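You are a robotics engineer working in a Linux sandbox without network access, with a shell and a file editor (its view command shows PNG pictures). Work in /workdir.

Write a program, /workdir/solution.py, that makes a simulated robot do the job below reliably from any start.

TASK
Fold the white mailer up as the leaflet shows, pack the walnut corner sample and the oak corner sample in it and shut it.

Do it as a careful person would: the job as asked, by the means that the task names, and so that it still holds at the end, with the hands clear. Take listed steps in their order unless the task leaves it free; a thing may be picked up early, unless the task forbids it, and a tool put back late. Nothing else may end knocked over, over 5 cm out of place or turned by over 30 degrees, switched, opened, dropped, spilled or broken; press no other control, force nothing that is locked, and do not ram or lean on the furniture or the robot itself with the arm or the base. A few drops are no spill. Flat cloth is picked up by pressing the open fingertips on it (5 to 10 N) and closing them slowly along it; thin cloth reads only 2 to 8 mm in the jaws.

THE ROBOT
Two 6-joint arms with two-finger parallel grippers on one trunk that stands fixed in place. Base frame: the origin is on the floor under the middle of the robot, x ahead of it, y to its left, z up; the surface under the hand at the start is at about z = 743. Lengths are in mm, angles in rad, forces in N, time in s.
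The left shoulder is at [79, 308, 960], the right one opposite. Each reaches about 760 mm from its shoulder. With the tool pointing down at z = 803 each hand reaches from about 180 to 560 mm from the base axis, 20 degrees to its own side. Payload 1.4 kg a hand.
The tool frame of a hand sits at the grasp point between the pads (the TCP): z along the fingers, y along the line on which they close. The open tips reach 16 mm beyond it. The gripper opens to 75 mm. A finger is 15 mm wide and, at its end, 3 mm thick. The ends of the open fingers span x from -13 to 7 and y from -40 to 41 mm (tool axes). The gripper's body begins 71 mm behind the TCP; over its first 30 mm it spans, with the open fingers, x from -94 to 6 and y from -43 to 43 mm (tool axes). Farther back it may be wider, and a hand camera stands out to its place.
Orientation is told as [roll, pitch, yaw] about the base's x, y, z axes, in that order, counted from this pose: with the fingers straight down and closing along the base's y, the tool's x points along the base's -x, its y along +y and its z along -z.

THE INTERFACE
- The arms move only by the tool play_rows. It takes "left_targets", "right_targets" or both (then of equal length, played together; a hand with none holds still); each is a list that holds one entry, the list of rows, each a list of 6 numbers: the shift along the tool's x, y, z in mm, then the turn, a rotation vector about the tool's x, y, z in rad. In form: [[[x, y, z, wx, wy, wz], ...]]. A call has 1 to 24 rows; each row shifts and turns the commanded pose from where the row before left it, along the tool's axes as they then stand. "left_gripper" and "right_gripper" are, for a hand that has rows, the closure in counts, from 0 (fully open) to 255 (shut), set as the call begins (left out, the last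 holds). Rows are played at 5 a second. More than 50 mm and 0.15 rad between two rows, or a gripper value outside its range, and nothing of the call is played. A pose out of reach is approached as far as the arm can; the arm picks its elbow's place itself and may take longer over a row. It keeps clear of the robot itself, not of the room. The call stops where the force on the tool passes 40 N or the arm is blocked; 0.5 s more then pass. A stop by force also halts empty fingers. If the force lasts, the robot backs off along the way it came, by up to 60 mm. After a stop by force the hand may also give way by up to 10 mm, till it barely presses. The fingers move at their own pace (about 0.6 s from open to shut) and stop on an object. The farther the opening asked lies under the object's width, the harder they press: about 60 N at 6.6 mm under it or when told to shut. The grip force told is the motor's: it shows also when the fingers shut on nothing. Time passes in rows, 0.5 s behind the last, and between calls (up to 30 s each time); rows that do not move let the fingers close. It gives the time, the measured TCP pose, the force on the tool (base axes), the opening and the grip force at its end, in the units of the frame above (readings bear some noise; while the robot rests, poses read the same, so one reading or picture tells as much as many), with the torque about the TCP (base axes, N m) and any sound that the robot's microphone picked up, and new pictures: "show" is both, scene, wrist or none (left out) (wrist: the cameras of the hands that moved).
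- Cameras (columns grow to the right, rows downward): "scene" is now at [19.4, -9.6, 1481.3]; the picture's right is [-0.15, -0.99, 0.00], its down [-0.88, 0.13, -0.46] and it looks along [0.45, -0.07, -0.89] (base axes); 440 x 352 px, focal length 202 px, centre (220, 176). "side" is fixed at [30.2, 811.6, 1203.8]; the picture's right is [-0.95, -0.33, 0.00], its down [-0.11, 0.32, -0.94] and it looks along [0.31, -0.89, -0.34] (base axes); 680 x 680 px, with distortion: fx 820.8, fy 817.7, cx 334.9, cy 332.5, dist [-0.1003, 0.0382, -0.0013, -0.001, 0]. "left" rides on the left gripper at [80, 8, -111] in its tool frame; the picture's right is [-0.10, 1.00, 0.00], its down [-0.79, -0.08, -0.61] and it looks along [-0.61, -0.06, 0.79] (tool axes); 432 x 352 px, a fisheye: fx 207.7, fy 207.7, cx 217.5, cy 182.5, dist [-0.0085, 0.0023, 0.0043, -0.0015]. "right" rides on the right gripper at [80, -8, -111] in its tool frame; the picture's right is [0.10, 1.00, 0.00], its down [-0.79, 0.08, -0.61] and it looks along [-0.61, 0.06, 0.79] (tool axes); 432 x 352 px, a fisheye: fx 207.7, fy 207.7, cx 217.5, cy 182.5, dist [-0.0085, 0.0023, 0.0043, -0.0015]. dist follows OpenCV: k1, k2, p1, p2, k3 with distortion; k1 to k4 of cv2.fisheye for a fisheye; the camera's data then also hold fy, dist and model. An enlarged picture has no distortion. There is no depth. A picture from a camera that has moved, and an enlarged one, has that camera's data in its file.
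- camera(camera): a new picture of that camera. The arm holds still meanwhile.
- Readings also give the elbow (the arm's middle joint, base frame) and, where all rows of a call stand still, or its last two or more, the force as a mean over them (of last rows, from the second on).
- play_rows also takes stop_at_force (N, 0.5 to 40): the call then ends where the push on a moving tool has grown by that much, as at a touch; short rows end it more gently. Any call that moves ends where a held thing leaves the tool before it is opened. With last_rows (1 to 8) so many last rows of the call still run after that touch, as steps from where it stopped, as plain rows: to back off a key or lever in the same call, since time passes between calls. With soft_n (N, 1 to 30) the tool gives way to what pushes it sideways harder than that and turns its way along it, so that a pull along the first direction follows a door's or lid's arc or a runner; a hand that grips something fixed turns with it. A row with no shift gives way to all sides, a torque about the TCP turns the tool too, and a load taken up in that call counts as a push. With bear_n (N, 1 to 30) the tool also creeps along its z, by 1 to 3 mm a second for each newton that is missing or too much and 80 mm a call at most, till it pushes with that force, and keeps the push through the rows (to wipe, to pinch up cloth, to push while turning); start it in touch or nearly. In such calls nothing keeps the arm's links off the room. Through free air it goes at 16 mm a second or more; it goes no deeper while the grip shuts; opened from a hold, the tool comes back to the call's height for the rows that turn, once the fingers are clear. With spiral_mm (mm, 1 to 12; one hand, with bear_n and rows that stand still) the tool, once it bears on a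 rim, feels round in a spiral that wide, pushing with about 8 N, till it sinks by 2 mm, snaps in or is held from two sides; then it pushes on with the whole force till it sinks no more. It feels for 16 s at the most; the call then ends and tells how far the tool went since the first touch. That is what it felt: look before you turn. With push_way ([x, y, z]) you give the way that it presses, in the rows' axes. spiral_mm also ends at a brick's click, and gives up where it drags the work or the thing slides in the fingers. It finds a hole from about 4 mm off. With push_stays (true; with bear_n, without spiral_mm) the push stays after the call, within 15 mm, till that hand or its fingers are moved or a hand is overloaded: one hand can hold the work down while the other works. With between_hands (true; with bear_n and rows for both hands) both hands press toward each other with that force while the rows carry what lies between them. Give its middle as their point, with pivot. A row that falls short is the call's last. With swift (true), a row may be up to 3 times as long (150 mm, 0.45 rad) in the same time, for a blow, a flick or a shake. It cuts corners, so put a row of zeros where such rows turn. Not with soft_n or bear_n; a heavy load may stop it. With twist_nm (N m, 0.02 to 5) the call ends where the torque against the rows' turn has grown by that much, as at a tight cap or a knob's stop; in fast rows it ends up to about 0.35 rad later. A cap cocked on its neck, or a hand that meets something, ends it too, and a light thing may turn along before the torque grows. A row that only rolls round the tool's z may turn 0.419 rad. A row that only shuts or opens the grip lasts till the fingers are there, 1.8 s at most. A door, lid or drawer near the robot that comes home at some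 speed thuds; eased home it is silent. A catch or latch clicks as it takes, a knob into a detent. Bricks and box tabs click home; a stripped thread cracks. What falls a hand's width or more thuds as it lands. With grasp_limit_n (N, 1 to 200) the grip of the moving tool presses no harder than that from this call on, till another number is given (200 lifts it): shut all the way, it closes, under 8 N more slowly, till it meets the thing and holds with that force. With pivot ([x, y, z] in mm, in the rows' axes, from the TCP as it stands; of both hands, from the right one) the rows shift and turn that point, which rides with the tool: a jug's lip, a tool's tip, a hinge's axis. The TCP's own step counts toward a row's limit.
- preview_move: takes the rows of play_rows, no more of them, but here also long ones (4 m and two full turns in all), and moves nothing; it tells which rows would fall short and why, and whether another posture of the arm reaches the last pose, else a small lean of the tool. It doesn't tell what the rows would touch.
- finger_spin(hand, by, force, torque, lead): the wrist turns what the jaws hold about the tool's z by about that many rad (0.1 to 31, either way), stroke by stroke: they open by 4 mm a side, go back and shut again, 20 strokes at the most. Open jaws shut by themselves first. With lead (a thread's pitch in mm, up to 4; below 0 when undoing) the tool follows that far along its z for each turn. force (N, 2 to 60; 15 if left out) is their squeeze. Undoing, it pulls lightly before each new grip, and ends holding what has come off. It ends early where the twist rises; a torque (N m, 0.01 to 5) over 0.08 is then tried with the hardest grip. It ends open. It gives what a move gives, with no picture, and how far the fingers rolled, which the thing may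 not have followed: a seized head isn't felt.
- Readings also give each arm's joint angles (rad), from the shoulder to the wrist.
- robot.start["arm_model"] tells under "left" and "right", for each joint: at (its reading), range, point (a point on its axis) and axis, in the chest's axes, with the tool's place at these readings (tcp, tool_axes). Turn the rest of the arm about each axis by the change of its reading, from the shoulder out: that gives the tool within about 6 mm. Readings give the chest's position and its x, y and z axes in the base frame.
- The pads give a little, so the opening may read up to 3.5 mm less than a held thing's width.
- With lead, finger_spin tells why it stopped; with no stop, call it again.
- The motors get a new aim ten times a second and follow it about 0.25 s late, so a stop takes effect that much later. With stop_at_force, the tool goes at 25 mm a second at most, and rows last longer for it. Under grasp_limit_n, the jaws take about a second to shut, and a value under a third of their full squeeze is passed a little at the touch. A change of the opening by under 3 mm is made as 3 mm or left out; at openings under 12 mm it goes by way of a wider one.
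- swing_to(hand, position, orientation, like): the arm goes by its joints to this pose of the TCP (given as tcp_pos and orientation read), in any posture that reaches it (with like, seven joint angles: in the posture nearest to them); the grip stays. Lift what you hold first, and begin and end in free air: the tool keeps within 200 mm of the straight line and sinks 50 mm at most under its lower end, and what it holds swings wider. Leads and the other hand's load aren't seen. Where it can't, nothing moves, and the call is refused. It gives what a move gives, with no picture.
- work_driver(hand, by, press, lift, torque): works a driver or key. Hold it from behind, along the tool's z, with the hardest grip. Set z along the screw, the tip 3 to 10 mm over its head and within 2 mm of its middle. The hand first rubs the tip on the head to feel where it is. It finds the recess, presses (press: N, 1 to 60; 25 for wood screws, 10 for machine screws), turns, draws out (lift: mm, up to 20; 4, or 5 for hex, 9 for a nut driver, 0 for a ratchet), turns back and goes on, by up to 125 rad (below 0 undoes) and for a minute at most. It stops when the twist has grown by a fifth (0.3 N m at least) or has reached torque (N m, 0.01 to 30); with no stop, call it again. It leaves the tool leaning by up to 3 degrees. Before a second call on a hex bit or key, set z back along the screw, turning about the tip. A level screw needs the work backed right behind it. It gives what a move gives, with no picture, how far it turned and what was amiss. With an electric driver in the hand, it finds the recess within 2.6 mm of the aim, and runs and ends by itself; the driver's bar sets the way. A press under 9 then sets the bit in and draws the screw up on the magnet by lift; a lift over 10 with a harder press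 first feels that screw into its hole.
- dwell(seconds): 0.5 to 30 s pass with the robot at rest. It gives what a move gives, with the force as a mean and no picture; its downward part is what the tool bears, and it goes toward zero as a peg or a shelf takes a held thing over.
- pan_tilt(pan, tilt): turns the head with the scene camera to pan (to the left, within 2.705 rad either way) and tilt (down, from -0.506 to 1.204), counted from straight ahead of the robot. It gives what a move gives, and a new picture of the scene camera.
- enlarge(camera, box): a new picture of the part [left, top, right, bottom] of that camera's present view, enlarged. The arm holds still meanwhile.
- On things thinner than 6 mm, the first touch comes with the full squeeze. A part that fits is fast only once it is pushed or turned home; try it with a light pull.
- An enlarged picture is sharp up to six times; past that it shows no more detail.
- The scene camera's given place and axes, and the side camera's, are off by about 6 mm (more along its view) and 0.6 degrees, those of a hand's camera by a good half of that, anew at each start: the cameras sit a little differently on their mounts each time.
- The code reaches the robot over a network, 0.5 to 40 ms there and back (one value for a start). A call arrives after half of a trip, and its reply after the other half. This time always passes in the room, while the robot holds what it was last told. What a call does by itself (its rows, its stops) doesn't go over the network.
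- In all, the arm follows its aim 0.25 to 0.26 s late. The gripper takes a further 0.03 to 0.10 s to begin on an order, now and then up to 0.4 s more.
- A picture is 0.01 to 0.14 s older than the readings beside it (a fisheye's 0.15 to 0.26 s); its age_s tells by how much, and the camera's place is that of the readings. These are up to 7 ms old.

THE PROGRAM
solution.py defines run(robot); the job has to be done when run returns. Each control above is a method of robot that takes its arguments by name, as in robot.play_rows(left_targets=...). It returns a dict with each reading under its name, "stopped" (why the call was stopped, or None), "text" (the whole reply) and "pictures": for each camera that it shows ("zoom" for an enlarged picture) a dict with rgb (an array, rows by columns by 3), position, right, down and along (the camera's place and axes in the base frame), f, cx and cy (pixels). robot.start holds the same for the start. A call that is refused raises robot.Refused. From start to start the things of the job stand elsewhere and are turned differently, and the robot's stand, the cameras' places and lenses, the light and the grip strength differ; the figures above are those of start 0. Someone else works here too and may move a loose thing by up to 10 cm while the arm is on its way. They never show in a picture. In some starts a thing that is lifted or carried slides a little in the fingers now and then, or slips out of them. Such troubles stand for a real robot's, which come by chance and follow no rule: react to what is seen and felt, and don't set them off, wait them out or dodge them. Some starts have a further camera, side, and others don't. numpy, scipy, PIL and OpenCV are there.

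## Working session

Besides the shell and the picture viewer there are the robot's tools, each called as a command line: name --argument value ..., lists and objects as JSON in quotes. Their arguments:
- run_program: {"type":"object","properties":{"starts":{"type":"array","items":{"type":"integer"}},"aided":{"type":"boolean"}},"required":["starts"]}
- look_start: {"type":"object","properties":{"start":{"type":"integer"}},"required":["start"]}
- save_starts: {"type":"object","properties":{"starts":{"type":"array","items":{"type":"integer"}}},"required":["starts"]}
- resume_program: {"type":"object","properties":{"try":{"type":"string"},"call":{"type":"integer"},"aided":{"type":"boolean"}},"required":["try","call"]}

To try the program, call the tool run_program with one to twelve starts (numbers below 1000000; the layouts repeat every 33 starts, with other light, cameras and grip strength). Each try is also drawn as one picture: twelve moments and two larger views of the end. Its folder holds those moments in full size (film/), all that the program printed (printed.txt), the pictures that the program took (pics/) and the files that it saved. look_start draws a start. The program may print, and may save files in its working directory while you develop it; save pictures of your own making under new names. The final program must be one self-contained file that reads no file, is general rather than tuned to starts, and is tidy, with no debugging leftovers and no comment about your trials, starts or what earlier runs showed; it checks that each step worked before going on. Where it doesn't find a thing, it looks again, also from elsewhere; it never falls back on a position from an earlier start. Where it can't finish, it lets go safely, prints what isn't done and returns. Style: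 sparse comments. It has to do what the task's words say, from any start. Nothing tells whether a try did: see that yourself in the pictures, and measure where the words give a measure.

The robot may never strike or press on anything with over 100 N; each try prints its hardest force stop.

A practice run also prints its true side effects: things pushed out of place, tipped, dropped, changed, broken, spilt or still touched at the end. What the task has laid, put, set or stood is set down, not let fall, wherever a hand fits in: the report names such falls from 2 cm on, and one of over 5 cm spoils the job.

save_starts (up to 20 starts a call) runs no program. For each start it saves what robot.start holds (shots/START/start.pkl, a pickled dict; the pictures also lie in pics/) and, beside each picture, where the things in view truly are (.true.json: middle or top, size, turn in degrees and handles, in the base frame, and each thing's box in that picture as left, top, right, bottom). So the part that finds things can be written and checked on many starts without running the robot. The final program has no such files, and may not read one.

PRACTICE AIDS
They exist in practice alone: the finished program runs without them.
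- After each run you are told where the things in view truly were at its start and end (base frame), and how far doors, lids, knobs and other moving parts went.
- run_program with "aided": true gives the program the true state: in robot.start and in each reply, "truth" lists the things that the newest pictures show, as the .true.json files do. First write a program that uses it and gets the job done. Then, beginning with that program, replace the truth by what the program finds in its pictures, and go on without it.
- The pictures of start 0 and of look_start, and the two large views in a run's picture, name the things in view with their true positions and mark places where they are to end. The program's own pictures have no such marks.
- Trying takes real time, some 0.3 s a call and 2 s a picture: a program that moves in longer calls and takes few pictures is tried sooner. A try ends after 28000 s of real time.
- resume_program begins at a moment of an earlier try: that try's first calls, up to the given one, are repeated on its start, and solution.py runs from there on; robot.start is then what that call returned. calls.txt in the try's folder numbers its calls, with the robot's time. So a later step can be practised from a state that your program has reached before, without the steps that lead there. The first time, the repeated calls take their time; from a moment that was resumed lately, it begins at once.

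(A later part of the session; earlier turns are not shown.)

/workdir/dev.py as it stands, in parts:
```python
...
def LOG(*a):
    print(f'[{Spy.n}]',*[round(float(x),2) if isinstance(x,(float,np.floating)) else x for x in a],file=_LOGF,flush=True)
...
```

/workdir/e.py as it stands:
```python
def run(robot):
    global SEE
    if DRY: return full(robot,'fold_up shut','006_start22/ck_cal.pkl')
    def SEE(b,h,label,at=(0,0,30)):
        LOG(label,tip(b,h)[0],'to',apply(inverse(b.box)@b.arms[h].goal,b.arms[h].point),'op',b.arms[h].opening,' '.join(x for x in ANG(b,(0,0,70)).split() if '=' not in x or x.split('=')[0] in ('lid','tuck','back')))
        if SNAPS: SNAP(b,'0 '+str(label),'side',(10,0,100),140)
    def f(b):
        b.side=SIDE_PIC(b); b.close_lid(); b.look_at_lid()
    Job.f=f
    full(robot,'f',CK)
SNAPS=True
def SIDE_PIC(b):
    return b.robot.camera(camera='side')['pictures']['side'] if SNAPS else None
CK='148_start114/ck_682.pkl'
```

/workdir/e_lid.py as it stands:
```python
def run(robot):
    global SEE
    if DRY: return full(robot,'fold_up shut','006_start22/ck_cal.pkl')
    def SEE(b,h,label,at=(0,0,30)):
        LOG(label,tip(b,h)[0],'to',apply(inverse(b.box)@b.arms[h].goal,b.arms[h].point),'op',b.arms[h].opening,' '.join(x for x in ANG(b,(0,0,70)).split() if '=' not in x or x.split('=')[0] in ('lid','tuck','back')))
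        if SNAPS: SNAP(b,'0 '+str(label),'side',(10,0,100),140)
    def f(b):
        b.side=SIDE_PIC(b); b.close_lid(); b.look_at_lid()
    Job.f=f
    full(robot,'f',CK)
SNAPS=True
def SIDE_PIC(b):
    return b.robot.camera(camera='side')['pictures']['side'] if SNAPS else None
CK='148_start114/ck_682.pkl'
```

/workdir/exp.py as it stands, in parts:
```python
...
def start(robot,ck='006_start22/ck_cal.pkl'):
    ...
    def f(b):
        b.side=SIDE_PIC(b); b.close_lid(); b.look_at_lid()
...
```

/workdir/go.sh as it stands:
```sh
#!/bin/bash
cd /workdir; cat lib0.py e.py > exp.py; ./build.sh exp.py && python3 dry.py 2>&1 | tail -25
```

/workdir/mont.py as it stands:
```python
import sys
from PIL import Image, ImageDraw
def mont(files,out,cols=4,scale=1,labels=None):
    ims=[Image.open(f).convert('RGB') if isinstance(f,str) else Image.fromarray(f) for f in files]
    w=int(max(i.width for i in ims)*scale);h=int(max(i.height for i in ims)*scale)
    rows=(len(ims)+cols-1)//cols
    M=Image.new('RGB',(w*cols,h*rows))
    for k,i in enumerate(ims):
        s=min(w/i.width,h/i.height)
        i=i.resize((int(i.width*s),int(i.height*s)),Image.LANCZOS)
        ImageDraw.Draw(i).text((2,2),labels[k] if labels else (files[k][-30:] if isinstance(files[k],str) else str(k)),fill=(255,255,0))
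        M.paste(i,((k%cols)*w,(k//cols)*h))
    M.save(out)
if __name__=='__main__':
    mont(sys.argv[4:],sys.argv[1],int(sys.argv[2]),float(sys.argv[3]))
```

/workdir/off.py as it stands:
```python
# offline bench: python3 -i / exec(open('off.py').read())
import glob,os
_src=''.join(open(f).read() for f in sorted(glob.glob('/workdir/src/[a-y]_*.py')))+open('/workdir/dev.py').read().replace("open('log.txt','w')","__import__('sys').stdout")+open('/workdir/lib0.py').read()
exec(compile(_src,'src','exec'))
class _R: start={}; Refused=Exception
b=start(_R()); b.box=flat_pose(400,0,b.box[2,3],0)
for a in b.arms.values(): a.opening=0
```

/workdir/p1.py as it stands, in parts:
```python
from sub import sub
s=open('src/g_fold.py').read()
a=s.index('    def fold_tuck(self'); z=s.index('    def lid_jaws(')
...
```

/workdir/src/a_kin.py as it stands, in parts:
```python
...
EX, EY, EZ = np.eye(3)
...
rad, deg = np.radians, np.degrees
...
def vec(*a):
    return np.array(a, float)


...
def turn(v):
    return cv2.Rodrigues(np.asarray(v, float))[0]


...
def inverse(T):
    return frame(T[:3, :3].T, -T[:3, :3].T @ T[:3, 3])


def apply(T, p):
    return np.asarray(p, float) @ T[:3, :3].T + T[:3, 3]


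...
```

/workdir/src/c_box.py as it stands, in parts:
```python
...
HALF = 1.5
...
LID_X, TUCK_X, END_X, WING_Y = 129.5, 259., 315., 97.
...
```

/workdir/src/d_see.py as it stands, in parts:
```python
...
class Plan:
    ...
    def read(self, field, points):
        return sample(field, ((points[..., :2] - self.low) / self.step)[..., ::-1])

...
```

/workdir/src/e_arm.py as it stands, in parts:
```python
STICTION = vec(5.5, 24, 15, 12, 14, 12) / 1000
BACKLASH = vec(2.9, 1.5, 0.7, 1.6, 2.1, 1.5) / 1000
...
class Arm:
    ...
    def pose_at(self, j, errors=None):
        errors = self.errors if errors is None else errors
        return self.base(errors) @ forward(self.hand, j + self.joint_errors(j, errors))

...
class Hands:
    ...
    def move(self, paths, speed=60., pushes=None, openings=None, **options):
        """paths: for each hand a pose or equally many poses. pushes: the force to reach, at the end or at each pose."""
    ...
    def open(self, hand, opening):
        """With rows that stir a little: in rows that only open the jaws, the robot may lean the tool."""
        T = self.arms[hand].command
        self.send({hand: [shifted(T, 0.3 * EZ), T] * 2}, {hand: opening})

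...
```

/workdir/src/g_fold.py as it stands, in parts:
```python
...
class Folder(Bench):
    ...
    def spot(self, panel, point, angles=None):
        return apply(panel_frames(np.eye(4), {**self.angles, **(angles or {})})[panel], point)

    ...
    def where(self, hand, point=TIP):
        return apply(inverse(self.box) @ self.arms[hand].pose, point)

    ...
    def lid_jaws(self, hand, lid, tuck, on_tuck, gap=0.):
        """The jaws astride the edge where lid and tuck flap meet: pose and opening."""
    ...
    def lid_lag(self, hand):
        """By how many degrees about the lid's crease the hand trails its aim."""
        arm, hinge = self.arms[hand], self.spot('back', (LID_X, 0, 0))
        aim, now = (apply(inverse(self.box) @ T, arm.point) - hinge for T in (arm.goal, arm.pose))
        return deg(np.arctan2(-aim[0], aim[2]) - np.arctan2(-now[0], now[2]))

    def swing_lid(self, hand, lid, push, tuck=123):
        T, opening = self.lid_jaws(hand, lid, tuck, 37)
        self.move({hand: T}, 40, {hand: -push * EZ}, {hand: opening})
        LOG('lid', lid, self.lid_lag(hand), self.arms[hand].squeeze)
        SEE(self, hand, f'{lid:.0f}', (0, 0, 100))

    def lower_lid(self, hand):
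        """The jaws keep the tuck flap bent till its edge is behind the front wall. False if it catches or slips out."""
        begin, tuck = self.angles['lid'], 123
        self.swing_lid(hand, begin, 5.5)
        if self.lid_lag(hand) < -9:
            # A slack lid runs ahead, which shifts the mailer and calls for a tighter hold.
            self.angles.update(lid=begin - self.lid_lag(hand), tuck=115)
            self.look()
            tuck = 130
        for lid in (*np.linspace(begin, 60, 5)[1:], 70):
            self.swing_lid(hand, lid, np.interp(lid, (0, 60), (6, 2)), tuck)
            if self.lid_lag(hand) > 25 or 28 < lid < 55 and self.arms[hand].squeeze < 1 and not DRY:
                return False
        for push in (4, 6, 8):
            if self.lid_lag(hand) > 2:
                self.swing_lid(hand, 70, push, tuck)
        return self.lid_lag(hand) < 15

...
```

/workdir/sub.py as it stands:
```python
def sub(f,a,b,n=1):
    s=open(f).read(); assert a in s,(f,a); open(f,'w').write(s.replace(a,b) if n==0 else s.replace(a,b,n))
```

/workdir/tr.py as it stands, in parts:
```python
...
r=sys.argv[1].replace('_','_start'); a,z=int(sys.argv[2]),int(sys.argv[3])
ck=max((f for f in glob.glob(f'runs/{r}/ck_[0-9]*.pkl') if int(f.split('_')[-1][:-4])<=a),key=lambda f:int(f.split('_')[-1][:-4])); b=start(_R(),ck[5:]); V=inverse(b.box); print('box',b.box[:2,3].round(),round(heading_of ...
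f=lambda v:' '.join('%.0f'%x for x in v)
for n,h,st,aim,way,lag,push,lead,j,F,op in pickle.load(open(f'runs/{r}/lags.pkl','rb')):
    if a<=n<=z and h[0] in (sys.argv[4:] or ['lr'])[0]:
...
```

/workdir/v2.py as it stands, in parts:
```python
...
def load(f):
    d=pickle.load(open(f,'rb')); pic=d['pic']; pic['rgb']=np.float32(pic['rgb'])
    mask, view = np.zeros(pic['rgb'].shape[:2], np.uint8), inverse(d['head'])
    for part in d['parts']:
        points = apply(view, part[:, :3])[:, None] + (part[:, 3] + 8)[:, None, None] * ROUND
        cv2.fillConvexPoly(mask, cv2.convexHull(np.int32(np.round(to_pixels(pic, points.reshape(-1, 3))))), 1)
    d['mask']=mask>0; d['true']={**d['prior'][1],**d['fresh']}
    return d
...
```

resume_program --try "148_start114" --call 682 --aided true

```text
start 114: the program ran to its end; ended at 1231 s after 85 calls; force stops 0; side effects: none; picture: runs/150_start114/film.png
truly, at the start (base frame, mm): white mailer middle [369.0, 23.0, 752.0], turned -88.0 degrees; walnut corner sample middle [553.0, 374.0, 760.0], turned -133.0 degrees; white mailer inside top [373.0, 23.0, 753.0], turned -88.0 degrees; oak corner sample middle [460.0, -357.0, 760.0], turned 8.0 degrees; white mailer left front ear middle [267.0, 154.0, 752.0], turned to -0.0 degrees (shut 90.0, open 0.0); white mailer left outer wall middle [363.0, 163.0, 752.0], turned to 0.0 degrees (shut 90.0, open 0.0); white mailer left wall top middle [362.0, 198.0, 752.0], turned to -0.0 degrees (shut 90.0, open 0.0); white mailer left inner wall middle [360.0, 232.0, 752.0], turned to -0.0 degrees (shut 90.0, open 0.0); white mailer front wall middle [271.0, 19.0, 752.0], turned to 0.0 degrees (shut 90.0, open 0.0); white mailer left back ear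 middle [460.0, 162.0, 752.0], turned to 0.0 degrees (shut 90.0, open 0.0); white mailer right front ear middle [278.0, -116.0, 752.0], turned to -0.0 degrees (shut 90.0, open 0.0); white mailer right wall top middle [376.0, -152.0, 752.0], turned to -0.0 degrees (shut 90.0, open 0.0); white mailer right outer wall middle [375.0, -117.0, 752.0], turned to 0.0 degrees (shut 90.0, open 0.0); white mailer right inner wall middle [377.0, -186.0, 752.0], turned to -0.0 degrees (shut 90.0, open 0.0); white mailer back wall middle [467.0, 27.0, 752.0], turned to 0.0 degrees (shut 90.0, open 0.0); white mailer right back ear middle [471.0, -108.0, 752.0], turned to 0.0 degrees (shut 90.0, open 0.0)
truly, at the end (base frame, mm): white mailer middle [428.0, 16.0, 752.0], turned -84.0 degrees; walnut corner sample middle [425.0, 40.0, 763.0], turned -176.0 degrees; white mailer inside top [432.0, 17.0, 753.0], turned -84.0 degrees; oak corner sample middle [428.0, -6.0, 763.0], turned 6.0 degrees; white mailer left lid wing middle [415.0, 113.0, 834.0], turned to 88.9 degrees (shut 90.0, open 0.0); white mailer left wall top middle [417.0, 121.0, 815.0], turned to 92.2 degrees (shut 90.0, open 0.0); white mailer left outer wall middle [417.0, 124.0, 784.0], turned to 89.6 degrees (shut 90.0, open 0.0); white mailer left inner wall middle [418.0, 117.0, 784.0], turned to 87.1 degrees (shut 90.0, open 0.0); white mailer lid middle [440.0, 18.0, 852.0], turned to 53.8 degrees (shut 90.0, open 0.0); white mailer tuck flap middle [360.0, 10.0, 882.0], turned to 49.6 degrees (shut 90.0, open 0.0); white mailer back wall middle [494.0, 23.0, 784.0], turned to 91.2 degrees (shut 90.0, open 0.0); white mailer front wall middle [363.0, 10.0, 783.0], turned to 91.0 degrees (shut 90.0, open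 0.0); white mailer right lid wing middle [435.0, -80.0, 834.0], turned to 89.7 degrees (shut 90.0, open 0.0); white mailer right wall top middle [439.0, -88.0, 815.0], turned to 92.3 degrees (shut 90.0, open 0.0); white mailer right inner wall middle [438.0, -84.0, 784.0], turned to 87.0 degrees (shut 90.0, open 0.0); white mailer right front ear middle [403.0, -92.0, 782.0], turned to 89.6 degrees (shut 90.0, open 0.0)
truly, parts that move: white mailer left front ear turns from 90 (shut) to 0 (open) degrees: -0 at the start, -0 to -0 on the way, -0 at the end; white mailer left outer wall turns from 90 (shut) to 0 (open) degrees: 0 at the start, 0 to 89.6 on the way, 89.6 at the end; white mailer left wall top turns from 90 (shut) to 0 (open) degrees: -0 at the start, -0 to 92.2 on the way, 92.2 at the end; white mailer left inner wall turns from 90 (shut) to 0 (open) degrees: -0 at the start, -0 to 87.1 on the way, 87.1 at the end; white mailer front wall turns from 90 (shut) to 0 (open) degrees: 0 at the start, 0 to 91.2 on the way, 91 at the end; white mailer left back ear turns from 90 (shut) to 0 (open) degrees: 0 at the start, 0 to 0 on the way, 0 at the end; white mailer right front ear turns from 90 (shut) to 0 (open) degrees: -0 at the start, -0 to 90 on the way, 89.6 at the end; white mailer right wall top turns from 90 (shut) to 0 (open) degrees: -0 at the start, -0 to 92.5 on the way, 92.3 at the end
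```

```bash
cd /workdir && D=$(ls -d runs/* | tail -1); grep -v SNAP $D/log.txt | cut -c1-200; python3 mont.py /tmp/m.png 4 0.7 $D/snap_*.jpg
```

```text
[690] look (0,0,-0) q88
[701] twist [ 42.5  71.6 181.4] to [ 34.6  73.  181.6] op 2.8 (413,10,4) t0 lid=5 tuck=103
[705] twist [ 26.7  71.4 180.3] to [ 23.   73.  181.8] op 2.9 (414,10,3) t0 lid=10 tuck=97
[709] look (7,-1,-4) q84 lid=11
[710] alone [ 14.8  73.9 180.2] to [ 11.2  74.6 181.8] op 2.9 (414,10,3) t0 lid=10 tuck=97
[718] on [ 20.  -21.8 173.1] to [ 29.1 -20.  177.9] op 52.0 (414,11,3) t0 back=91 lid=10 tuck=99
[723] lid 11.08 -5.01 0.1
[724] 11 [ 21.1 -19.  168.2] to [ 32.3 -20.  166.5] op 34.1 (418,15,5) t0 back=91 lid=17 tuck=108
[726] lid 23.31 -4.36 1.6
[727] 23 [  0.7 -19.3 156.8] to [ 11.7 -20.  155.4] op 34.4 (418,15,5) t0 back=91 lid=28 tuck=105
[729] lid 35.54 -1.86 3.8
[730] 36 [-14.7 -18.7 144.4] to [ -5.7 -20.  140.3] op 34.6 (418,15,5) t0 back=91 lid=37 tuck=104
[732] lid 47.77 -4.69 2.1
[733] 48 [-34.7 -20.1 121.1] to [-19.3 -20.  122.1] op 34.4 (418,15,5) t0 back=91 lid=53 tuck=96
[735] lid 60.0 -13.7 1.3
[736] 60 [-49.4 -21.1  80.1] to [-28.6 -20.  101.7] op 37.5 (419,15,5) t0 back=91 lid=75 tuck=80
[738] lid 70 -11.03 1.2
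[739] 70 [-49.4 -22.8  65.1] to [-33.9 -20.   84.5] op 37.6 (424,16,6) t0 back=91 lid=82 tuck=76
[742] 74 [-47.3 -21.3  74.6] to [-37.9 -20.   80.5] op 37.5 (428,16,6) t0 back=91 lid=78 tuck=70
[745] 77 [-51.5 -24.8  64.9] to [-42.7 -20.   77.8] op 41.5 (428,16,6) t0 back=91 lid=84 tuck=62
[748] 80 [-53.  -26.2  64. ] to [-47.4 -20.   75.4] op 47.5 (428,16,6) t0 back=91 lid=85 tuck=60
[751] 84 [-54.8 -25.7  65.4] to [-51.6 -20.   72. ] op 52.5 (428,16,6) t0 back=91 lid=86 tuck=56
[754] 90 [-55.2 -24.7  65.6] to [-52.5 -20.   64.1] op 52.4 (428,16,6) t0 back=91 lid=86 tuck=50
[757] home [-55.3 -25.7  64.7] to [-52.5 -20.   64.1] op 52.4 (428,16,6) t0 back=91 lid=87 tuck=48
[764] look (14,5,2) q88 Lwing=71 Rwing=68 !Rwing=90 !Lwing=89
[767] look (-13,-2,-1) q89 lid=55 tuck=48 !Rwing=90 !Lwing=89
[767] DONE
[767] FINAL right lid wing=89.7@82 left lid wing=88.9@82 lid=53.8@100 back wall=91.2@32 tuck flap=49.6@130 wal@11 oak@11
```

View /tmp/m.png

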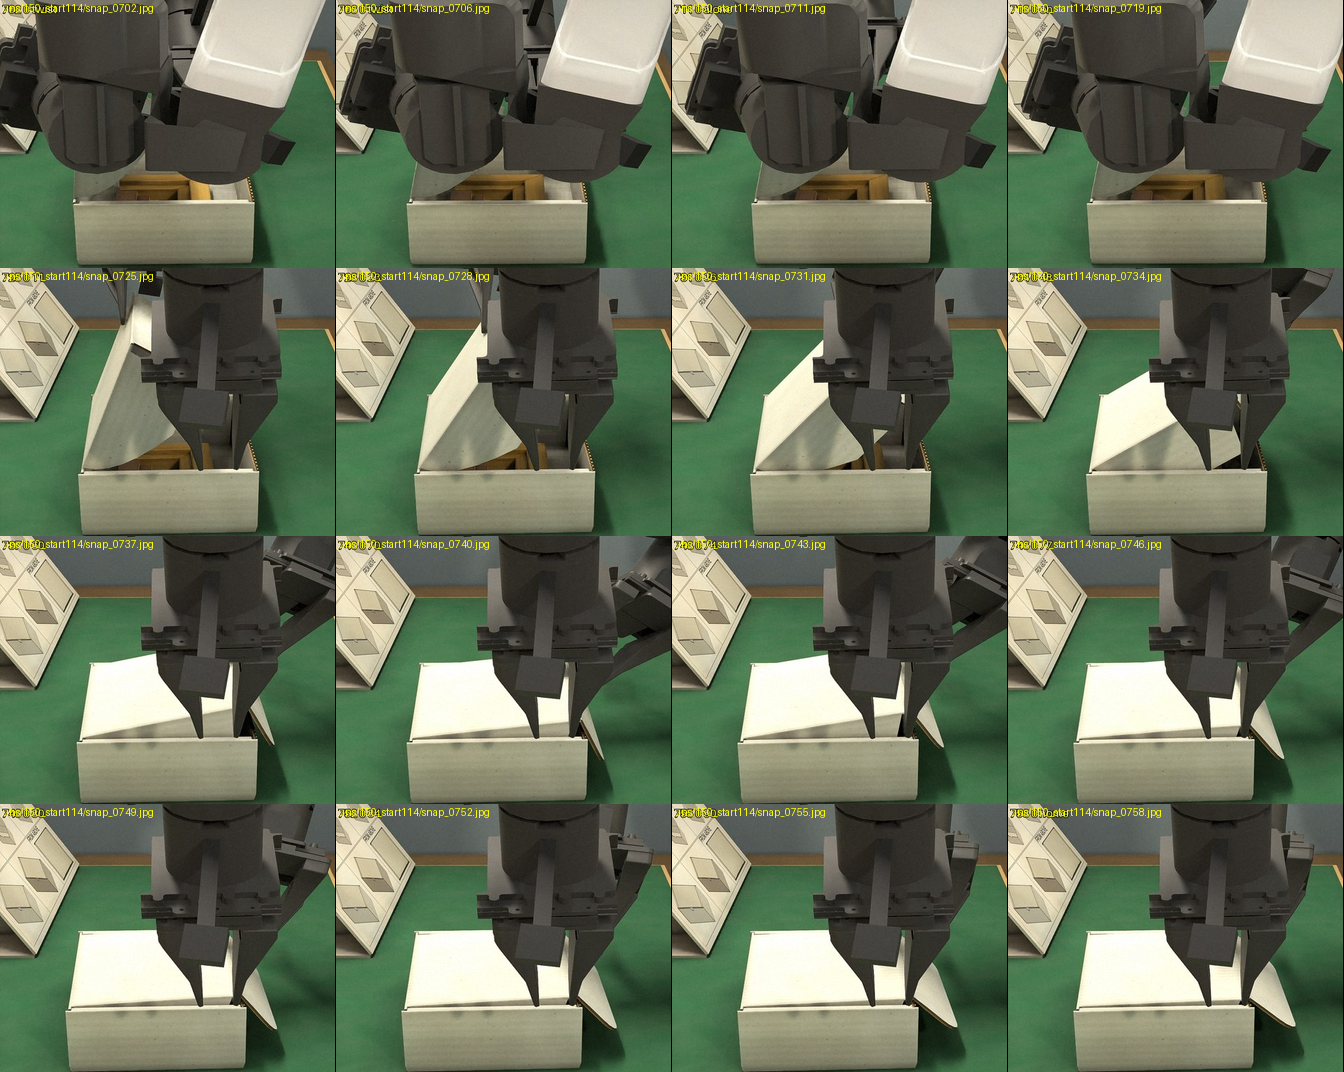

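```bash
cd /workdir && grep -n "TUCK_X\|LID_X" src/c_box.py | head -5; cat > t7.py <<'E'
exec(open('off.py').read())
for r in sorted(sum([glob.glob('runs/'+p) for p in sys.argv[1:]],[])):
    try: LG=pickle.load(open(f'{r}/lags.pkl','rb'))
    except Exception: continue
    out=[]; last=None
    for n,h,st,aim,way,lag,push,lead,j,F,op in LG:
        if 'swing_lid' in st:
            ck=max((f for f in glob.glob(f'{r}/ck_[0-9]*.pkl') if int(f.split('_')[-1][:-4])<=n),key=lambda f:int(f.split('_')[-1][:-4]))
            if ck!=last: b=start(_R(),ck[5:]); last=ck
            A=b.arms[h]; P=inverse(b.box)@A.pose_at(j-BACKLASH*np.clip(1.5*lag/STICTION,-1,1))
            t=sorted(apply(P,[(5,op/2,16),(5,-op/2,16)])[:,::2],key=lambda p:p[0]); hinge=b.spot('back',(LID_X,0,0))[::2]
            d=t[1]-hinge; lid=np.arctan2(-d[0],d[1])+HALF/np.linalg.norm(d); ridge=hinge+(TUCK_X-LID_X)*vec(-np.sin(lid),np.cos(lid))
            e=t[0]-ridge; tuck=deg(np.arctan2(-e[0],e[1])%(2*np.pi)+HALF/np.linalg.norm(e)-lid)
            out.append((n,'%.0f/%.0f(%.0f,%.0f)'%(deg(lid),tuck,np.linalg.norm(e),TUCK_X-LID_X-np.linalg.norm(d))))
    if out: print(r[5:].replace('start',''),h[0],' '.join(('\n        ' if i and n-out[i-1][0]>8 else '')+s for i,(n,s) in enumerate(out)))
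E
python3 t7.py '134_*' '138_*' '146_*' '148_*' '150_*'
```

```text
5:LID_X, TUCK_X, END_X, WING_Y = 129.5, 259., 315., 97.
18:        'back': ('base', (WALL_X, 0), -EY, both_sides([(WALL_X, 105.5), (LID_X, 105.5)])),
19:        'lid': ('back', (LID_X, 0), -EY, both_sides([(LID_X, 97.8), (TUCK_X, 97.8)])),
20:        'tuck': ('lid', (TUCK_X, 0), -EY,
21:                 both_sides([(TUCK_X, 92.6), (293, 92.6), (304, 89.7), (312, 81.5), (END_X, 70)]))}
134_0 l 14/125(37,28) 22/127(38,29) 33/125(37,29) 45/120(37,29) 69/115(29,33) 78/110(29,30)
134_1 l 13/128(38,29) 22/126(38,27) 31/123(37,26) 45/122(36,29) 67/114(30,32) 78/112(29,31)
134_19 l 17/122(35,28) 26/123(36,28) 36/120(35,27) 47/117(34,27) 68/112(29,31) 77/108(31,30)
134_2 l 10/126(38,27) 20/129(40,31) 33/127(38,31) 46/123(37,31) 66/113(30,31) 76/111(30,30)
134_21 l 13/123(36,26) 22/124(37,28) 32/123(37,27) 44/120(36,27) 64/116(31,31) 78/113(28,32)
134_23 l 15/125(36,28) 25/126(37,30) 34/125(37,29) 44/123(36,29) 65/116(32,33) 77/111(30,32)
134_3 l 10/125(37,26) 21/129(39,30) 32/127(38,30) 45/123(37,30) 66/115(30,32) 78/113(29,31)
138_10 l 15/122(36,26) 25/125(37,30) 35/124(37,29) 48/120(34,29) 68/106(29,29) 78/107(29,29)
138_27 l 14/124(36,27) 23/126(38,29) 33/124(37,28) 47/121(35,29) 67/114(29,32) 77/112(29,30)
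138_4 l 14/132(39,32) 24/128(37,29) 34/127(37,30) 46/122(35,30) 67/113(31,32) 77/114(30,32)
138_5 l 15/122(36,26) 24/126(38,30) 34/125(37,29) 45/121(36,29) 67/111(29,30) 79/107(27,29)
138_7 l 14/128(38,30) 23/128(38,30) 34/125(37,30) 44/123(39,31) 26/127(38,30) 
        18/128(37,32) 28/126(37,32) 36/124(36,30) 47/121(35,30) 66/114(30,31) 78/111(28,30)
138_8 l 12/123(37,26) 21/126(38,28) 32/124(37,28) 45/121(35,29) 68/113(29,31) 79/109(28,30)
146_45 l 16/122(36,27) 24/125(37,29) 34/123(37,28) 47/118(35,28) 68/110(29,30) 79/108(28,29)
146_46 l 12/127(38,29) 21/129(40,31) 31/127(39,30) 41/126(39,30) 63/121(35,36) 76/117(33,35)
146_50 l 11/126(38,27) 20/122(37,24) 31/120(36,24) 43/116(35,24) 68/110(29,30) 77/110(29,29)
146_53 l 14/128(35,28) 22/129(40,32) 32/126(38,30) 44/125(37,31) 67/115(29,31) 77/111(29,31)
146_55 l 12/132(39,32) 22/132(40,33) 32/129(39,32) 44/127(38,32) 64/119(32,33) 78/115(30,33)
146_57 l 17/124(35,29) 27/126(36,31) 37/124(35,30) 48/120(35,29) 69/107(28,29) 79/106(27,28)
146_59 l 15/131(38,32) 25/130(37,31) 33/128(38,31) 46/124(36,31) 65/117(33,34) 77/113(31,33)
146_61 l 12/129(39,30) 23/130(40,33) 33/129(39,32) 45/125(38,32) 64/118(33,34) 77/114(31,33)
146_62 l 20/123(35,30) 25/130(36,31) 36/129(35,31) 47/128(34,30) 69/124(30,34) 81/121(28,32)
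146_63 l 15/115(34,20) 23/116(34,21) 33/114(34,21) 47/114(33,25) 67/111(29,30) 77/111(29,30)
146_64 l 15/123(36,27) 24/124(37,29) 34/122(36,28) 44/120(36,28) 70/103(27,27) 78/106(28,27)
146_65 l 16/124(37,28) 24/125(38,29) 34/123(37,28) 47/119(34,28) 69/107(28,29) 79/106(28,29)
148_114 l 18/108(32,18) 27/108(32,19) 38/104(31,19) 52/98(29,19) 75/83(25,23) 83/90(26,24) 
        23/121(33,30) 33/122(30,29) 44/121(29,29) 54/120(29,29) 73/119(26,31) 77/126(31,33)
148_122 l 13/128(40,31) 23/129(40,32) 33/127(39,31) 46/125(37,31) 68/113(31,33) 78/109(30,31)
150_114 l 16/112(33,20) 28/110(32,21) 38/109(32,21) 54/102(28,22) 76/90(24,26) 83/95(26,27)
```

```bash
cd /workdir && sed -n 1,250p src/e_arm.py
```

```text
STICTION = vec(5.5, 24, 15, 12, 14, 12) / 1000
BACKLASH = vec(2.9, 1.5, 0.7, 1.6, 2.1, 1.5) / 1000
SAG = vec(0, 0, 0, 3.5, 2, 0) / 1000
STIFFNESS = vec(80, 80, 80, 10, 10, 10) * 1000
# Spread of the base's shift and turn, the joints' zeros, the camera's shift and turn, and the fading shift (mm, mrad).
SPREAD = vec(15, 15, 15, 12, 12, 12, 10, 15, 15, 60, 60, 60, 3, 3, 3, 5, 5, 5, 4, 4, 5, 25)
UNDOING = np.array([(0.22, 0, 0), (0, -0.17, -0.044), (-0.05, 0, 0)])
TIP = vec(0, 0, 16)
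WRIST_MOTOR = 13
NO_PUSH, NO_LOAD = np.zeros(3), np.zeros((0, 3))
SLAB = (vec(-200, -470, 0), vec(160, 470, 895))


def slab_distance(points):
    beyond = np.maximum(SLAB[0] - points, points - SLAB[1])
    return np.linalg.norm(np.maximum(0, beyond), axis=-1) + np.minimum(0, beyond.max(-1))


def gap(a, b):
    """Least distance between two sets of balls."""
    return (np.linalg.norm(a[:, None, :3] - b[None, :, :3], axis=2) - a[:, None, 3] - b[None, :, 3]).min()


def span(A, B):
    D = inverse(A) @ B
    return max(np.linalg.norm(apply(D, TIP) - TIP), 130 * np.linalg.norm(turn_vector(D[:3, :3])))


def divided(path, step):
    return [blend(A, B, t, TIP) for A, B in zip(path, path[1:])
            for t in np.linspace(0, 1, 2 + int(span(A, B) / step))[1:]]


def shortfall(reply):
    """By how much (about mm) a row fell short."""
    return max([0] + [max(float(mm), 10 * float(angle))
                      for mm, angle in re.findall(r'short by ([\d.]+) mm and ([\d.]+) rad', reply['text'])])


def hand_skin(opening):
    """Points on the fingers and on the palm, in the tool's axes."""
    points = [(x, y, z) for x in np.linspace(-94, 8, 9) for y in np.linspace(-43, 43, 8) for z in (-69, -86)]
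    for back in range(0, 81, 10):
        thick, wide = np.interp(back, (0, 30, 75), (2.3, 7.5, 28)), np.interp(back, (0, 55), (7, 57))
        points += [(x, s * (opening / 2 + y), 16 - back) for x in np.linspace(-wide, 6, 2 + back // 15)
                   for y in (0, thick) for s in (1, -1)]
    return np.array(points)


def arm_balls(hand, T, j, opening):
    """The hand without its fingertips and the forearm, as rows of x, y, z and radius."""
    wide = max(33., opening / 2 + 12)
    palm = [(x, y, -76, 12) for x in (-6, -44, -82) for y in (-wide, 0, wide)]
    balls = np.array(palm + [(-44, 0, -120, 34), (-44, 0, -166, 38), (40, 0, -115, 8), (87, 0, -115, 20)])
    _, joints, axes = chain(hand, j)
    arm = [joints[4] + 58 * axes[4]] + [joints[3] + t * (joints[2] - joints[3]) for t in np.linspace(0, 1, 6)]
    return np.r_[np.c_[apply(T, balls[:, :3]), balls[:, 3]], np.c_[arm, [38] * 7]]


class Arm:
    """One arm: its readings, its calibration and the aim that it was last given."""

    def __init__(self, hand, reading):
        self.hand = hand
        self.errors = np.zeros(len(SPREAD))
        self.command = self.pose_in(reading)
        self.mount = None
        self.read(reading)
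        self.aim, self.lead, self.push = self.joints.copy(), np.zeros(6), NO_PUSH
        self.point, self.way, self.friction = TIP, np.zeros(6), np.array([STICTION, STICTION])

    def pose_in(self, reading):
        R = Rotation.from_euler('xyz', reading[self.hand + '_orientation']).as_matrix() @ DOWN
        return frame(R, reading[self.hand + '_tcp_pos'])

    def read(self, reading):
        self.raw = self.pose_in(reading)
        self.joints = solve_joints(self.hand, self.raw)[0]
        self.opening = reading[self.hand + '_opening']
        self.squeeze = reading[self.hand + '_grasp_force']
        self.force = vec(*reading[self.hand + '_force'])
        self.lag = solve_joints(self.hand, self.command)[0] - self.joints
        self.links = self.joints - BACKLASH * np.clip(1.5 * self.lag / STICTION, -1, 1)

    def base(self, errors):
        shoulder = vec(60, 300 * SIDE[self.hand], 960)
        return nudge(frame(None, shoulder), errors[:6]) @ frame(None, -shoulder)

    def joint_errors(self, j, errors):
        """The joints' zeros, their sag, and a shift that undoes the zeros' effect but fades as the arm stretches."""
        T, points, axes = chain(self.hand, j)
        lever = np.sum(np.cross(apply(T, (-44, 0, -110)) - points, -EZ) * axes, 1)
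        J = np.r_[np.cross(axes, T[:3, 3] - points).T, axes.T] + 1e-6 * np.eye(6)
        step = np.linalg.solve(J, np.r_[UNDOING @ errors[9:12] + errors[18:21], 0, 0, 0])
        step /= max(1, 1000 * np.abs(step).max() / max(40, 120 + errors[21]))
        return errors[6:12] / 1000 + SAG * np.tanh(lever / 15) + step

    def pose_at(self, j, errors=None):
        errors = self.errors if errors is None else errors
        return self.base(errors) @ forward(self.hand, j + self.joint_errors(j, errors))

    def joints_for(self, T):
        true, margin = solve_joints(self.hand, inverse(self.base(self.errors)) @ T)
        j = true
        for _ in range(8):
            j, last = true - self.joint_errors(np.maximum(j, LOW), self.errors), j
            if np.abs(j - last).max() < 0.002:
                break
        return j, min((j - LOW).min(), (HIGH - j).min(), margin + 0.12)

    @property
    def pose(self):
        return self.pose_at(self.links)

    @property
    def goal(self):
        return self.pose_at(self.aim)

    @property
    def camera(self):
        return nudge(self.pose @ self.mount, self.errors[12:18])

    def balls(self, T, opening=None):
        base = self.base(self.errors)
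        T = inverse(base) @ T
        balls = arm_balls(self.hand, T, solve_joints(self.hand, T)[0], self.opening if opening is None else opening)
        return np.c_[apply(base, balls[:, :3]), balls[:, 3]]

    def body_gap(self, j, opening=None):
        """The room that is left before the robot's guard stops the arm short of its body."""
        balls = arm_balls(self.hand, forward(self.hand, j), j, self.opening if opening is None else opening)
        return (slab_distance(balls[:, :3]) - balls[:, 3]).min() - 22

    def parts(self):
        """The arm as it stands, as sets of balls whose hulls cover it."""
        skin, balls = hand_skin(self.opening), self.balls(self.pose)
        hand = np.c_[apply(self.pose, skin), np.zeros(len(skin))]
        joints = np.c_[apply(self.base(self.errors), chain(self.hand, self.joints)[1]), [48] * 6]
        fingers = [hand[(skin[:, 2] > -68) & (s * skin[:, 1] >= 0)] for s in (1, -1)]
        rod = np.c_[balls[[9, 12], :3], (8, 8)]
        return fingers + [hand[skin[:, 2] < -68], rod, balls[12:13], balls[9:11], balls[[10, 13]], balls[[10, 14]],
                          joints[1:3], joints[2:4]]

    def calibrate(self, views):
        """views: link angles with the camera pose that was seen there. Returns each view's miss in mm."""
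        def misses(errors):
            out = []
            for j, camera in views:
                T = self.pose_at(j, errors)
                D = inverse(T) @ camera @ inverse(nudge(self.mount, errors[12:18]))
                out.append(np.r_[D[:3, 3], 200 * turn_vector(D[:3, :3])])
            return np.array(out)
        for loss in ('soft_l1', 'cauchy'):
            self.errors = least_squares(lambda e: np.r_[misses(e).ravel() / 0.7, e / SPREAD], self.errors,
                                        loss=loss, f_scale=3, x_scale=SPREAD, max_nfev=20).x
        return np.linalg.norm(misses(self.errors), axis=1)

    def commanded(self):
        """The pose to ask for so that the soft joints reach the aim and give the push."""
        T, points, axes = chain(self.hand, self.aim)
        give = np.cross(axes, apply(T, self.point) - points) / STIFFNESS[:, None]
        for slant in (0, 0.05, 0.1, 0.15, 0.2):
            push = self.push + slant * max(0, -self.push[2]) * EX
            j = np.clip(self.aim + self.lead + give @ push, LOW + 0.005, HIGH - 0.005)
            if self.push[2] > -2 or self.body_gap(j) > -3:
                break
        return forward(self.hand, j)

    def sliding_lag(self, way):
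        return np.where(way > 0, self.friction[0], -self.friction[1])

    def step_to(self, T, push):
        j = self.joints_for(T)[0]
        d = j - self.aim
        full = self.sliding_lag(d) + np.sign(d) * BACKLASH
        self.lead += (full - self.lead) * np.minimum(np.abs(d) / 0.003, 1)
        self.aim, self.push = j, push
        self.way = np.where(np.abs(d) > 0.003, np.sign(d), 0)
        return self.commanded()

    def learn_friction(self):
        for row, way in enumerate((1, -1)):
            seen = np.clip(way * self.lag, 0.2 * STICTION, 1.7 * STICTION)
            self.friction[row] += 0.4 * (seen - self.friction[row]) * (self.way == way)

    def trim(self):
        """Moves the few joints that bring the fingertip home best, and lets the others stick."""
        T, points, axes = chain(self.hand, self.joints)
        J = np.cross(axes, apply(T, TIP) - points).T
        miss = apply(self.goal, TIP) - apply(self.pose, TIP)
        options = []
        for n in (1, 2, 3):
            for used in map(list, itertools.combinations(range(5), n)):
                d = np.zeros(6)
                d[used] = np.linalg.solve(J[:, used].T @ J[:, used] + 900 * np.eye(n), J[:, used].T @ miss)
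                doubt = np.where(d * self.way > 0, 0.002, 0.003)[used] * np.linalg.norm(J[:, used], axis=0)
                skew = 60 * axes.T @ (self.links + d - self.aim)
                options.append((np.sum((J @ d - miss) ** 2) + np.sum(doubt ** 2) + np.sum(skew ** 2), d))
        d = min(options, key=lambda o: o[0])[1]
        lag = np.sign(d) * np.maximum(np.abs(self.sliding_lag(d)), np.minimum(np.sign(d) * self.lag, 2 * STICTION))
        self.lead, self.way = self.joints + d + lag - self.aim, np.sign(d)
        return self.commanded()


class Hands:
    """Moves both arms along paths of true tool poses."""

    def __init__(self, robot):
        self.robot = robot
        self.arms = {hand: Arm(hand, robot.start) for hand in SIDE}
        self.heard = ''
        self.load = NO_LOAD
        self.astray = set()
        self.table = 750.

    def clearance(self, hand, T, opening=None):
        """How far (about mm) a pose is from the joints' limits, the robot's body and the board."""
        arm = self.arms[hand]
        (j, margin), balls = arm.joints_for(T), arm.balls(T, opening)
        lowest = min(*balls[:, 2] - balls[:, 3], balls[WRIST_MOTOR, 2] - 64)
        return vec(200 * margin - 6, arm.body_gap(j, opening), lowest - self.table)

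    def room(self, hand, T, opening=None):
        return self.clearance(hand, T, opening).min()

    def reachable(self, hand, T, any_posture=True):
        """The pose itself, or the nearest one that the arm can take with its working point in the same place."""
        arm = self.arms[hand]
        if self.room(hand, T) > 2:
            return T

        def misses(j):
            P = arm.pose_at(j)
            D = inverse(T) @ P
            return np.r_[3 * (apply(D, arm.point) - arm.point), turn_vector(D[:3, :3]) * (30, 15, 30),
                         np.minimum(self.clearance(hand, P)[1:] - 4, 0)]
        low, high = LOW + 0.045, HIGH - 0.045
        fits = [least_squares(misses, np.clip(j, low + 0.01, high - 0.01), bounds=(low, high), max_nfev=25, ftol=1e-3)
                for j in [arm.joints_for(T)[0]] * any_posture + [arm.aim]]
        best = min(fits, key=lambda fit: fit.cost)
        RELAXED(self, hand, T, arm.pose_at(best.x))
        if best.cost > 60 and not DRY:
            raise Trouble(f'a place is out of the {hand} hand\'s reach')
        return arm.pose_at(best.x)

    def take(self, reply):
        if 'left_tcp_pos' in reply:
            for arm in self.arms.values():
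                arm.read(reply)
        self.heard += ' '.join(line for line in reply['text'].split('\n') if 'click' in line or 'thud' in line)
```

```bash
cd /workdir && python3 - <<'E'
from sub import sub
sub('src/g_fold.py','''    def swing_lid(self, hand, lid, push, tuck=123):
        T, opening = self.lid_jaws(hand, lid, tuck, 37)
        self.move({hand: T}, 40, {hand: -push * EZ}, {hand: opening})
        LOG('lid', lid, self.lid_lag(hand), self.arms[hand].squeeze)
''','''    def lid_depth(self, hand):
        """How far down the lid the rear fingertip has got."""
        tips = self.where(hand, [(5, s * self.arms[hand].opening / 2, 16) for s in (1, -1)])
        return TUCK_X - LID_X - np.linalg.norm((tips[tips[:, 0].argmax()] - self.spot('back', (LID_X, 0, 0)))[::2])

    def swing_lid(self, hand, lid, push, thrust=0., tuck=123):
        """The push is downward, the thrust along the lid."""
        T, opening = self.lid_jaws(hand, lid, tuck, 37)
        force = self.way(-push * EZ - thrust * turn(-EY * rad(lid)) @ EZ)
        self.move({hand: T}, 40, {hand: force}, {hand: opening})
        LOG('lid', lid, self.lid_lag(hand), self.arms[hand].squeeze, 'depth', self.lid_depth(hand), thrust)
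''')
sub('src/g_fold.py','''        self.swing_lid(hand, begin, 5.5)
''','''        for thrust in (0, 2.5, 5, 7.5):
            self.swing_lid(hand, begin - thrust / 2, 5.5, thrust)
            if self.lid_depth(hand) > 26:
                break
''')
sub('src/g_fold.py',"self.swing_lid(hand, lid, np.interp(lid, (0, 60), (6, 2)), tuck)","self.swing_lid(hand, lid, np.interp(lid, (0, 60), (6, 2)), thrust / 4, tuck)")
sub('src/g_fold.py',"self.swing_lid(hand, 70, push, tuck)","self.swing_lid(hand, 70, push, 0, tuck)")
E
sed -i 's/^SNAPS=True/SNAPS=False/' e_lid.py; cp e_lid.py e.py; ./go.sh | tail -1
```

```text
dry ok
```

resume_program --try "148_start114" --call 682 --aided true

```text
start 114: the program ran to its end; ended at 1234 s after 72 calls; force stops 0; side effects: none; picture: runs/151_start114/film.png
truly, at the start (base frame, mm): white mailer middle [369.0, 23.0, 752.0], turned -88.0 degrees; walnut corner sample middle [553.0, 374.0, 760.0], turned -133.0 degrees; white mailer inside top [373.0, 23.0, 753.0], turned -88.0 degrees; oak corner sample middle [460.0, -357.0, 760.0], turned 8.0 degrees; white mailer left front ear middle [267.0, 154.0, 752.0], turned to -0.0 degrees (shut 90.0, open 0.0); white mailer left outer wall middle [363.0, 163.0, 752.0], turned to 0.0 degrees (shut 90.0, open 0.0); white mailer left wall top middle [362.0, 198.0, 752.0], turned to -0.0 degrees (shut 90.0, open 0.0); white mailer left inner wall middle [360.0, 232.0, 752.0], turned to -0.0 degrees (shut 90.0, open 0.0); white mailer front wall middle [271.0, 19.0, 752.0], turned to 0.0 degrees (shut 90.0, open 0.0); white mailer left back ear middle [460.0, 162.0, 752.0], turned to 0.0 degrees (shut 90.0, open 0.0); white mailer right front ear middle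 [278.0, -116.0, 752.0], turned to -0.0 degrees (shut 90.0, open 0.0); white mailer right wall top middle [376.0, -152.0, 752.0], turned to -0.0 degrees (shut 90.0, open 0.0); white mailer right outer wall middle [375.0, -117.0, 752.0], turned to 0.0 degrees (shut 90.0, open 0.0); white mailer right inner wall middle [377.0, -186.0, 752.0], turned to -0.0 degrees (shut 90.0, open 0.0); white mailer back wall middle [467.0, 27.0, 752.0], turned to 0.0 degrees (shut 90.0, open 0.0); white mailer right back ear middle [471.0, -108.0, 752.0], turned to 0.0 degrees (shut 90.0, open 0.0)
truly, at the end (base frame, mm): white mailer middle [418.0, 40.0, 752.0], turned -86.0 degrees; walnut corner sample middle [420.0, 64.0, 763.0], turned -177.0 degrees; oak corner sample middle [423.0, 17.0, 763.0], turned 5.0 degrees; white mailer left wall top middle [411.0, 145.0, 815.0], turned to 92.2 degrees (shut 90.0, open 0.0); white mailer left lid wing middle [408.0, 137.0, 797.0], turned to 89.1 degrees (shut 90.0, open 0.0); white mailer left outer wall middle [410.0, 148.0, 784.0], turned to 89.6 degrees (shut 90.0, open 0.0); white mailer lid middle [419.0, 40.0, 821.0], turned to 84.1 degrees (shut 90.0, open 0.0); white mailer tuck flap middle [355.0, 35.0, 798.0], turned to 94.8 degrees (shut 90.0, open 0.0); white mailer back wall middle [484.0, 45.0, 784.0], turned to 90.8 degrees (shut 90.0, open 0.0); white mailer front wall middle [352.0, 35.0, 783.0], turned to 89.3 degrees (shut 90.0, open 0.0); white mailer right lid wing middle [423.0, -57.0, 797.0], turned to 89.7 degrees (shut 90.0, open 0.0); white mailer right wall top middle [426.0, -65.0, 815.0], turned to 92.3 degrees (shut 90.0, open 0.0); white mailer right inner wall middle [426.0, -61.0, 784.0], turned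 to 87.1 degrees (shut 90.0, open 0.0); white mailer right front ear middle [389.0, -68.0, 783.0], turned to 89.6 degrees (shut 90.0, open 0.0); white mailer right outer wall middle [426.0, -68.0, 784.0], turned to 89.6 degrees (shut 90.0, open 0.0); shirt mount middle [381.0, 673.0, 749.0], turned -87.0 degrees
truly, parts that move: white mailer left front ear turns from 90 (shut) to 0 (open) degrees: -0 at the start, -0 to -0 on the way, -0 at the end; white mailer left outer wall turns from 90 (shut) to 0 (open) degrees: 0 at the start, 0 to 89.6 on the way, 89.6 at the end; white mailer left wall top turns from 90 (shut) to 0 (open) degrees: -0 at the start, -0 to 92.2 on the way, 92.2 at the end; white mailer left inner wall turns from 90 (shut) to 0 (open) degrees: -0 at the start, -0 to 87.2 on the way, 87.2 at the end; white mailer front wall turns from 90 (shut) to 0 (open) degrees: 0 at the start, 0 to 89.5 on the way, 89.3 at the end; white mailer left back ear turns from 90 (shut) to 0 (open) degrees: 0 at the start, 0 to 0 on the way, 0 at the end; white mailer right front ear turns from 90 (shut) to 0 (open) degrees: -0 at the start, -0 to 90 on the way, 89.6 at the end; white mailer right wall top turns from 90 (shut) to 0 (open) degrees: -0 at the start, -0 to 92.3 on the way, 92.3 at the end
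```

```bash
cd /workdir && D=$(ls -d runs/* | tail -1); grep -v SNAP $D/log.txt | cut -c1-200
```

```text
[690] look (0,0,-0) q88
[701] twist [ 40.9  71.  181.3] to [ 34.6  73.  181.6] op 2.8 (414,11,3) t0 lid=7 tuck=100
[704] twist [ 27.6  70.9 179.6] to [ 23.   73.  181.8] op 2.9 (414,11,3) t0 lid=10 tuck=97
[707] look (8,-1,-4) q85 lid=12 Lwing=86
[708] alone [ 14.4  72.8 179.8] to [ 10.3  74.4 181.8] op 2.9 (414,11,3) t0 lid=10 tuck=97
[714] on [ 16.  -21.1 173.1] to [ 27.4 -20.  177.5] op 53.1 (415,11,3) t0 back=91 lid=11 tuck=96
[718] lid 11.93 -6.72 0.3 depth 18.51 0
[719] 12 [ 15.5 -14.4 168. ] to [ 30.8 -20.  165.9] op 34.1 (418,36,6) t0 lid=20 tuck=101
[720] lid 10.68 -10.49 4.2 depth 36.42 2.5
[721] 11 [ 19.2 -18.4 150.6] to [ 33.  -20.  166.8] op 32.2 (418,35,5) t0 back=91 lid=22 tuck=129
[722] look (5,24,2) q86 tuck=23 Lwing=81 !tuck=129
[723] STOPPED stopped in row 3 (right hand): the held thing left the tool; the comma [-0.1, 0.8, 0.6] [-0.5, -1.1, 2.1]
[724] lid 23.95 -3.6 2.1 depth 36.09 0.62
[725] 24 [ 10.2 -36.6 144.9] to [ 13.5 -20.  151.6] op 31.9 (418,36,5) t0 back=91 lid=24 tuck=135
[726] lid 35.97 -0.25 3.1 depth 35.65 0.62
[727] 36 [ -1.5 -35.6 135.3] to [ -3.3 -20.  137.8] op 32.0 (418,36,5) t0 back=91 lid=32 tuck=136
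[728] lid 47.98 1.5 3.3 depth 35.37 0.62
[729] 48 [-13.8 -36.2 122.1] to [-16.8 -20.  121. ] op 32.1 (418,36,5) t0 back=91 lid=42 tuck=135
[730] lid 60.0 -7.01 2.9 depth 38.29 0.62
[731] 60 [-29.7 -33.   90. ] to [-26.3 -20.  101.9] op 32.1 (419,37,5) t0 back=91 lid=65 tuck=135
[732] lid 70 -6.79 4.2 depth 38.24 0.62
[733] 70 [-32.9 -31.2  73.2] to [-31.7 -20.   85.1] op 32.2 (420,39,5) t0 back=91 lid=75 tuck=134
[735] 74 [-34.4 -30.3  80.9] to [-37.9 -20.   80.5] op 37.8 (420,40,5) t0 back=91 lid=70 tuck=122
[737] 77 [-42.  -29.   68.9] to [-42.7 -20.   77.8] op 40.1 (419,40,5) t0 back=91 lid=80 tuck=110
[739] 80 [-41.7 -29.3  69.2] to [-47.4 -20.   75.4] op 47.3 (419,40,5) t0 back=91 lid=80 tuck=99
[741] 84 [-44.9 -25.9  66.2] to [-51.6 -20.   72. ] op 52.5 (418,40,4) t0 back=91 lid=84 tuck=95
[743] 90 [-45.3 -26.4  60.7] to [-52.5 -20.   64.1] op 52.4 (418,40,4) t0 back=91 lid=89 tuck=91
[745] home [-46.6 -26.6  58.1] to [-52.5 -20.   64.1] op 52.5 (418,40,4) t0 back=91 lid=91 tuck=89
[751] look (-0,5,-1) q88 Lwing=68 !Lwing=89
[754] look (-13,-1,-1) q94 lid=84 tuck=81 !Lwing=89 !tuck=95
[754] DONE
[754] FINAL right lid wing=89.7@45 left lid wing=89.1@45 lid=84.1@69 back wall=90.8@32 tuck flap=94.8@46 wal@11 oak@11
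```

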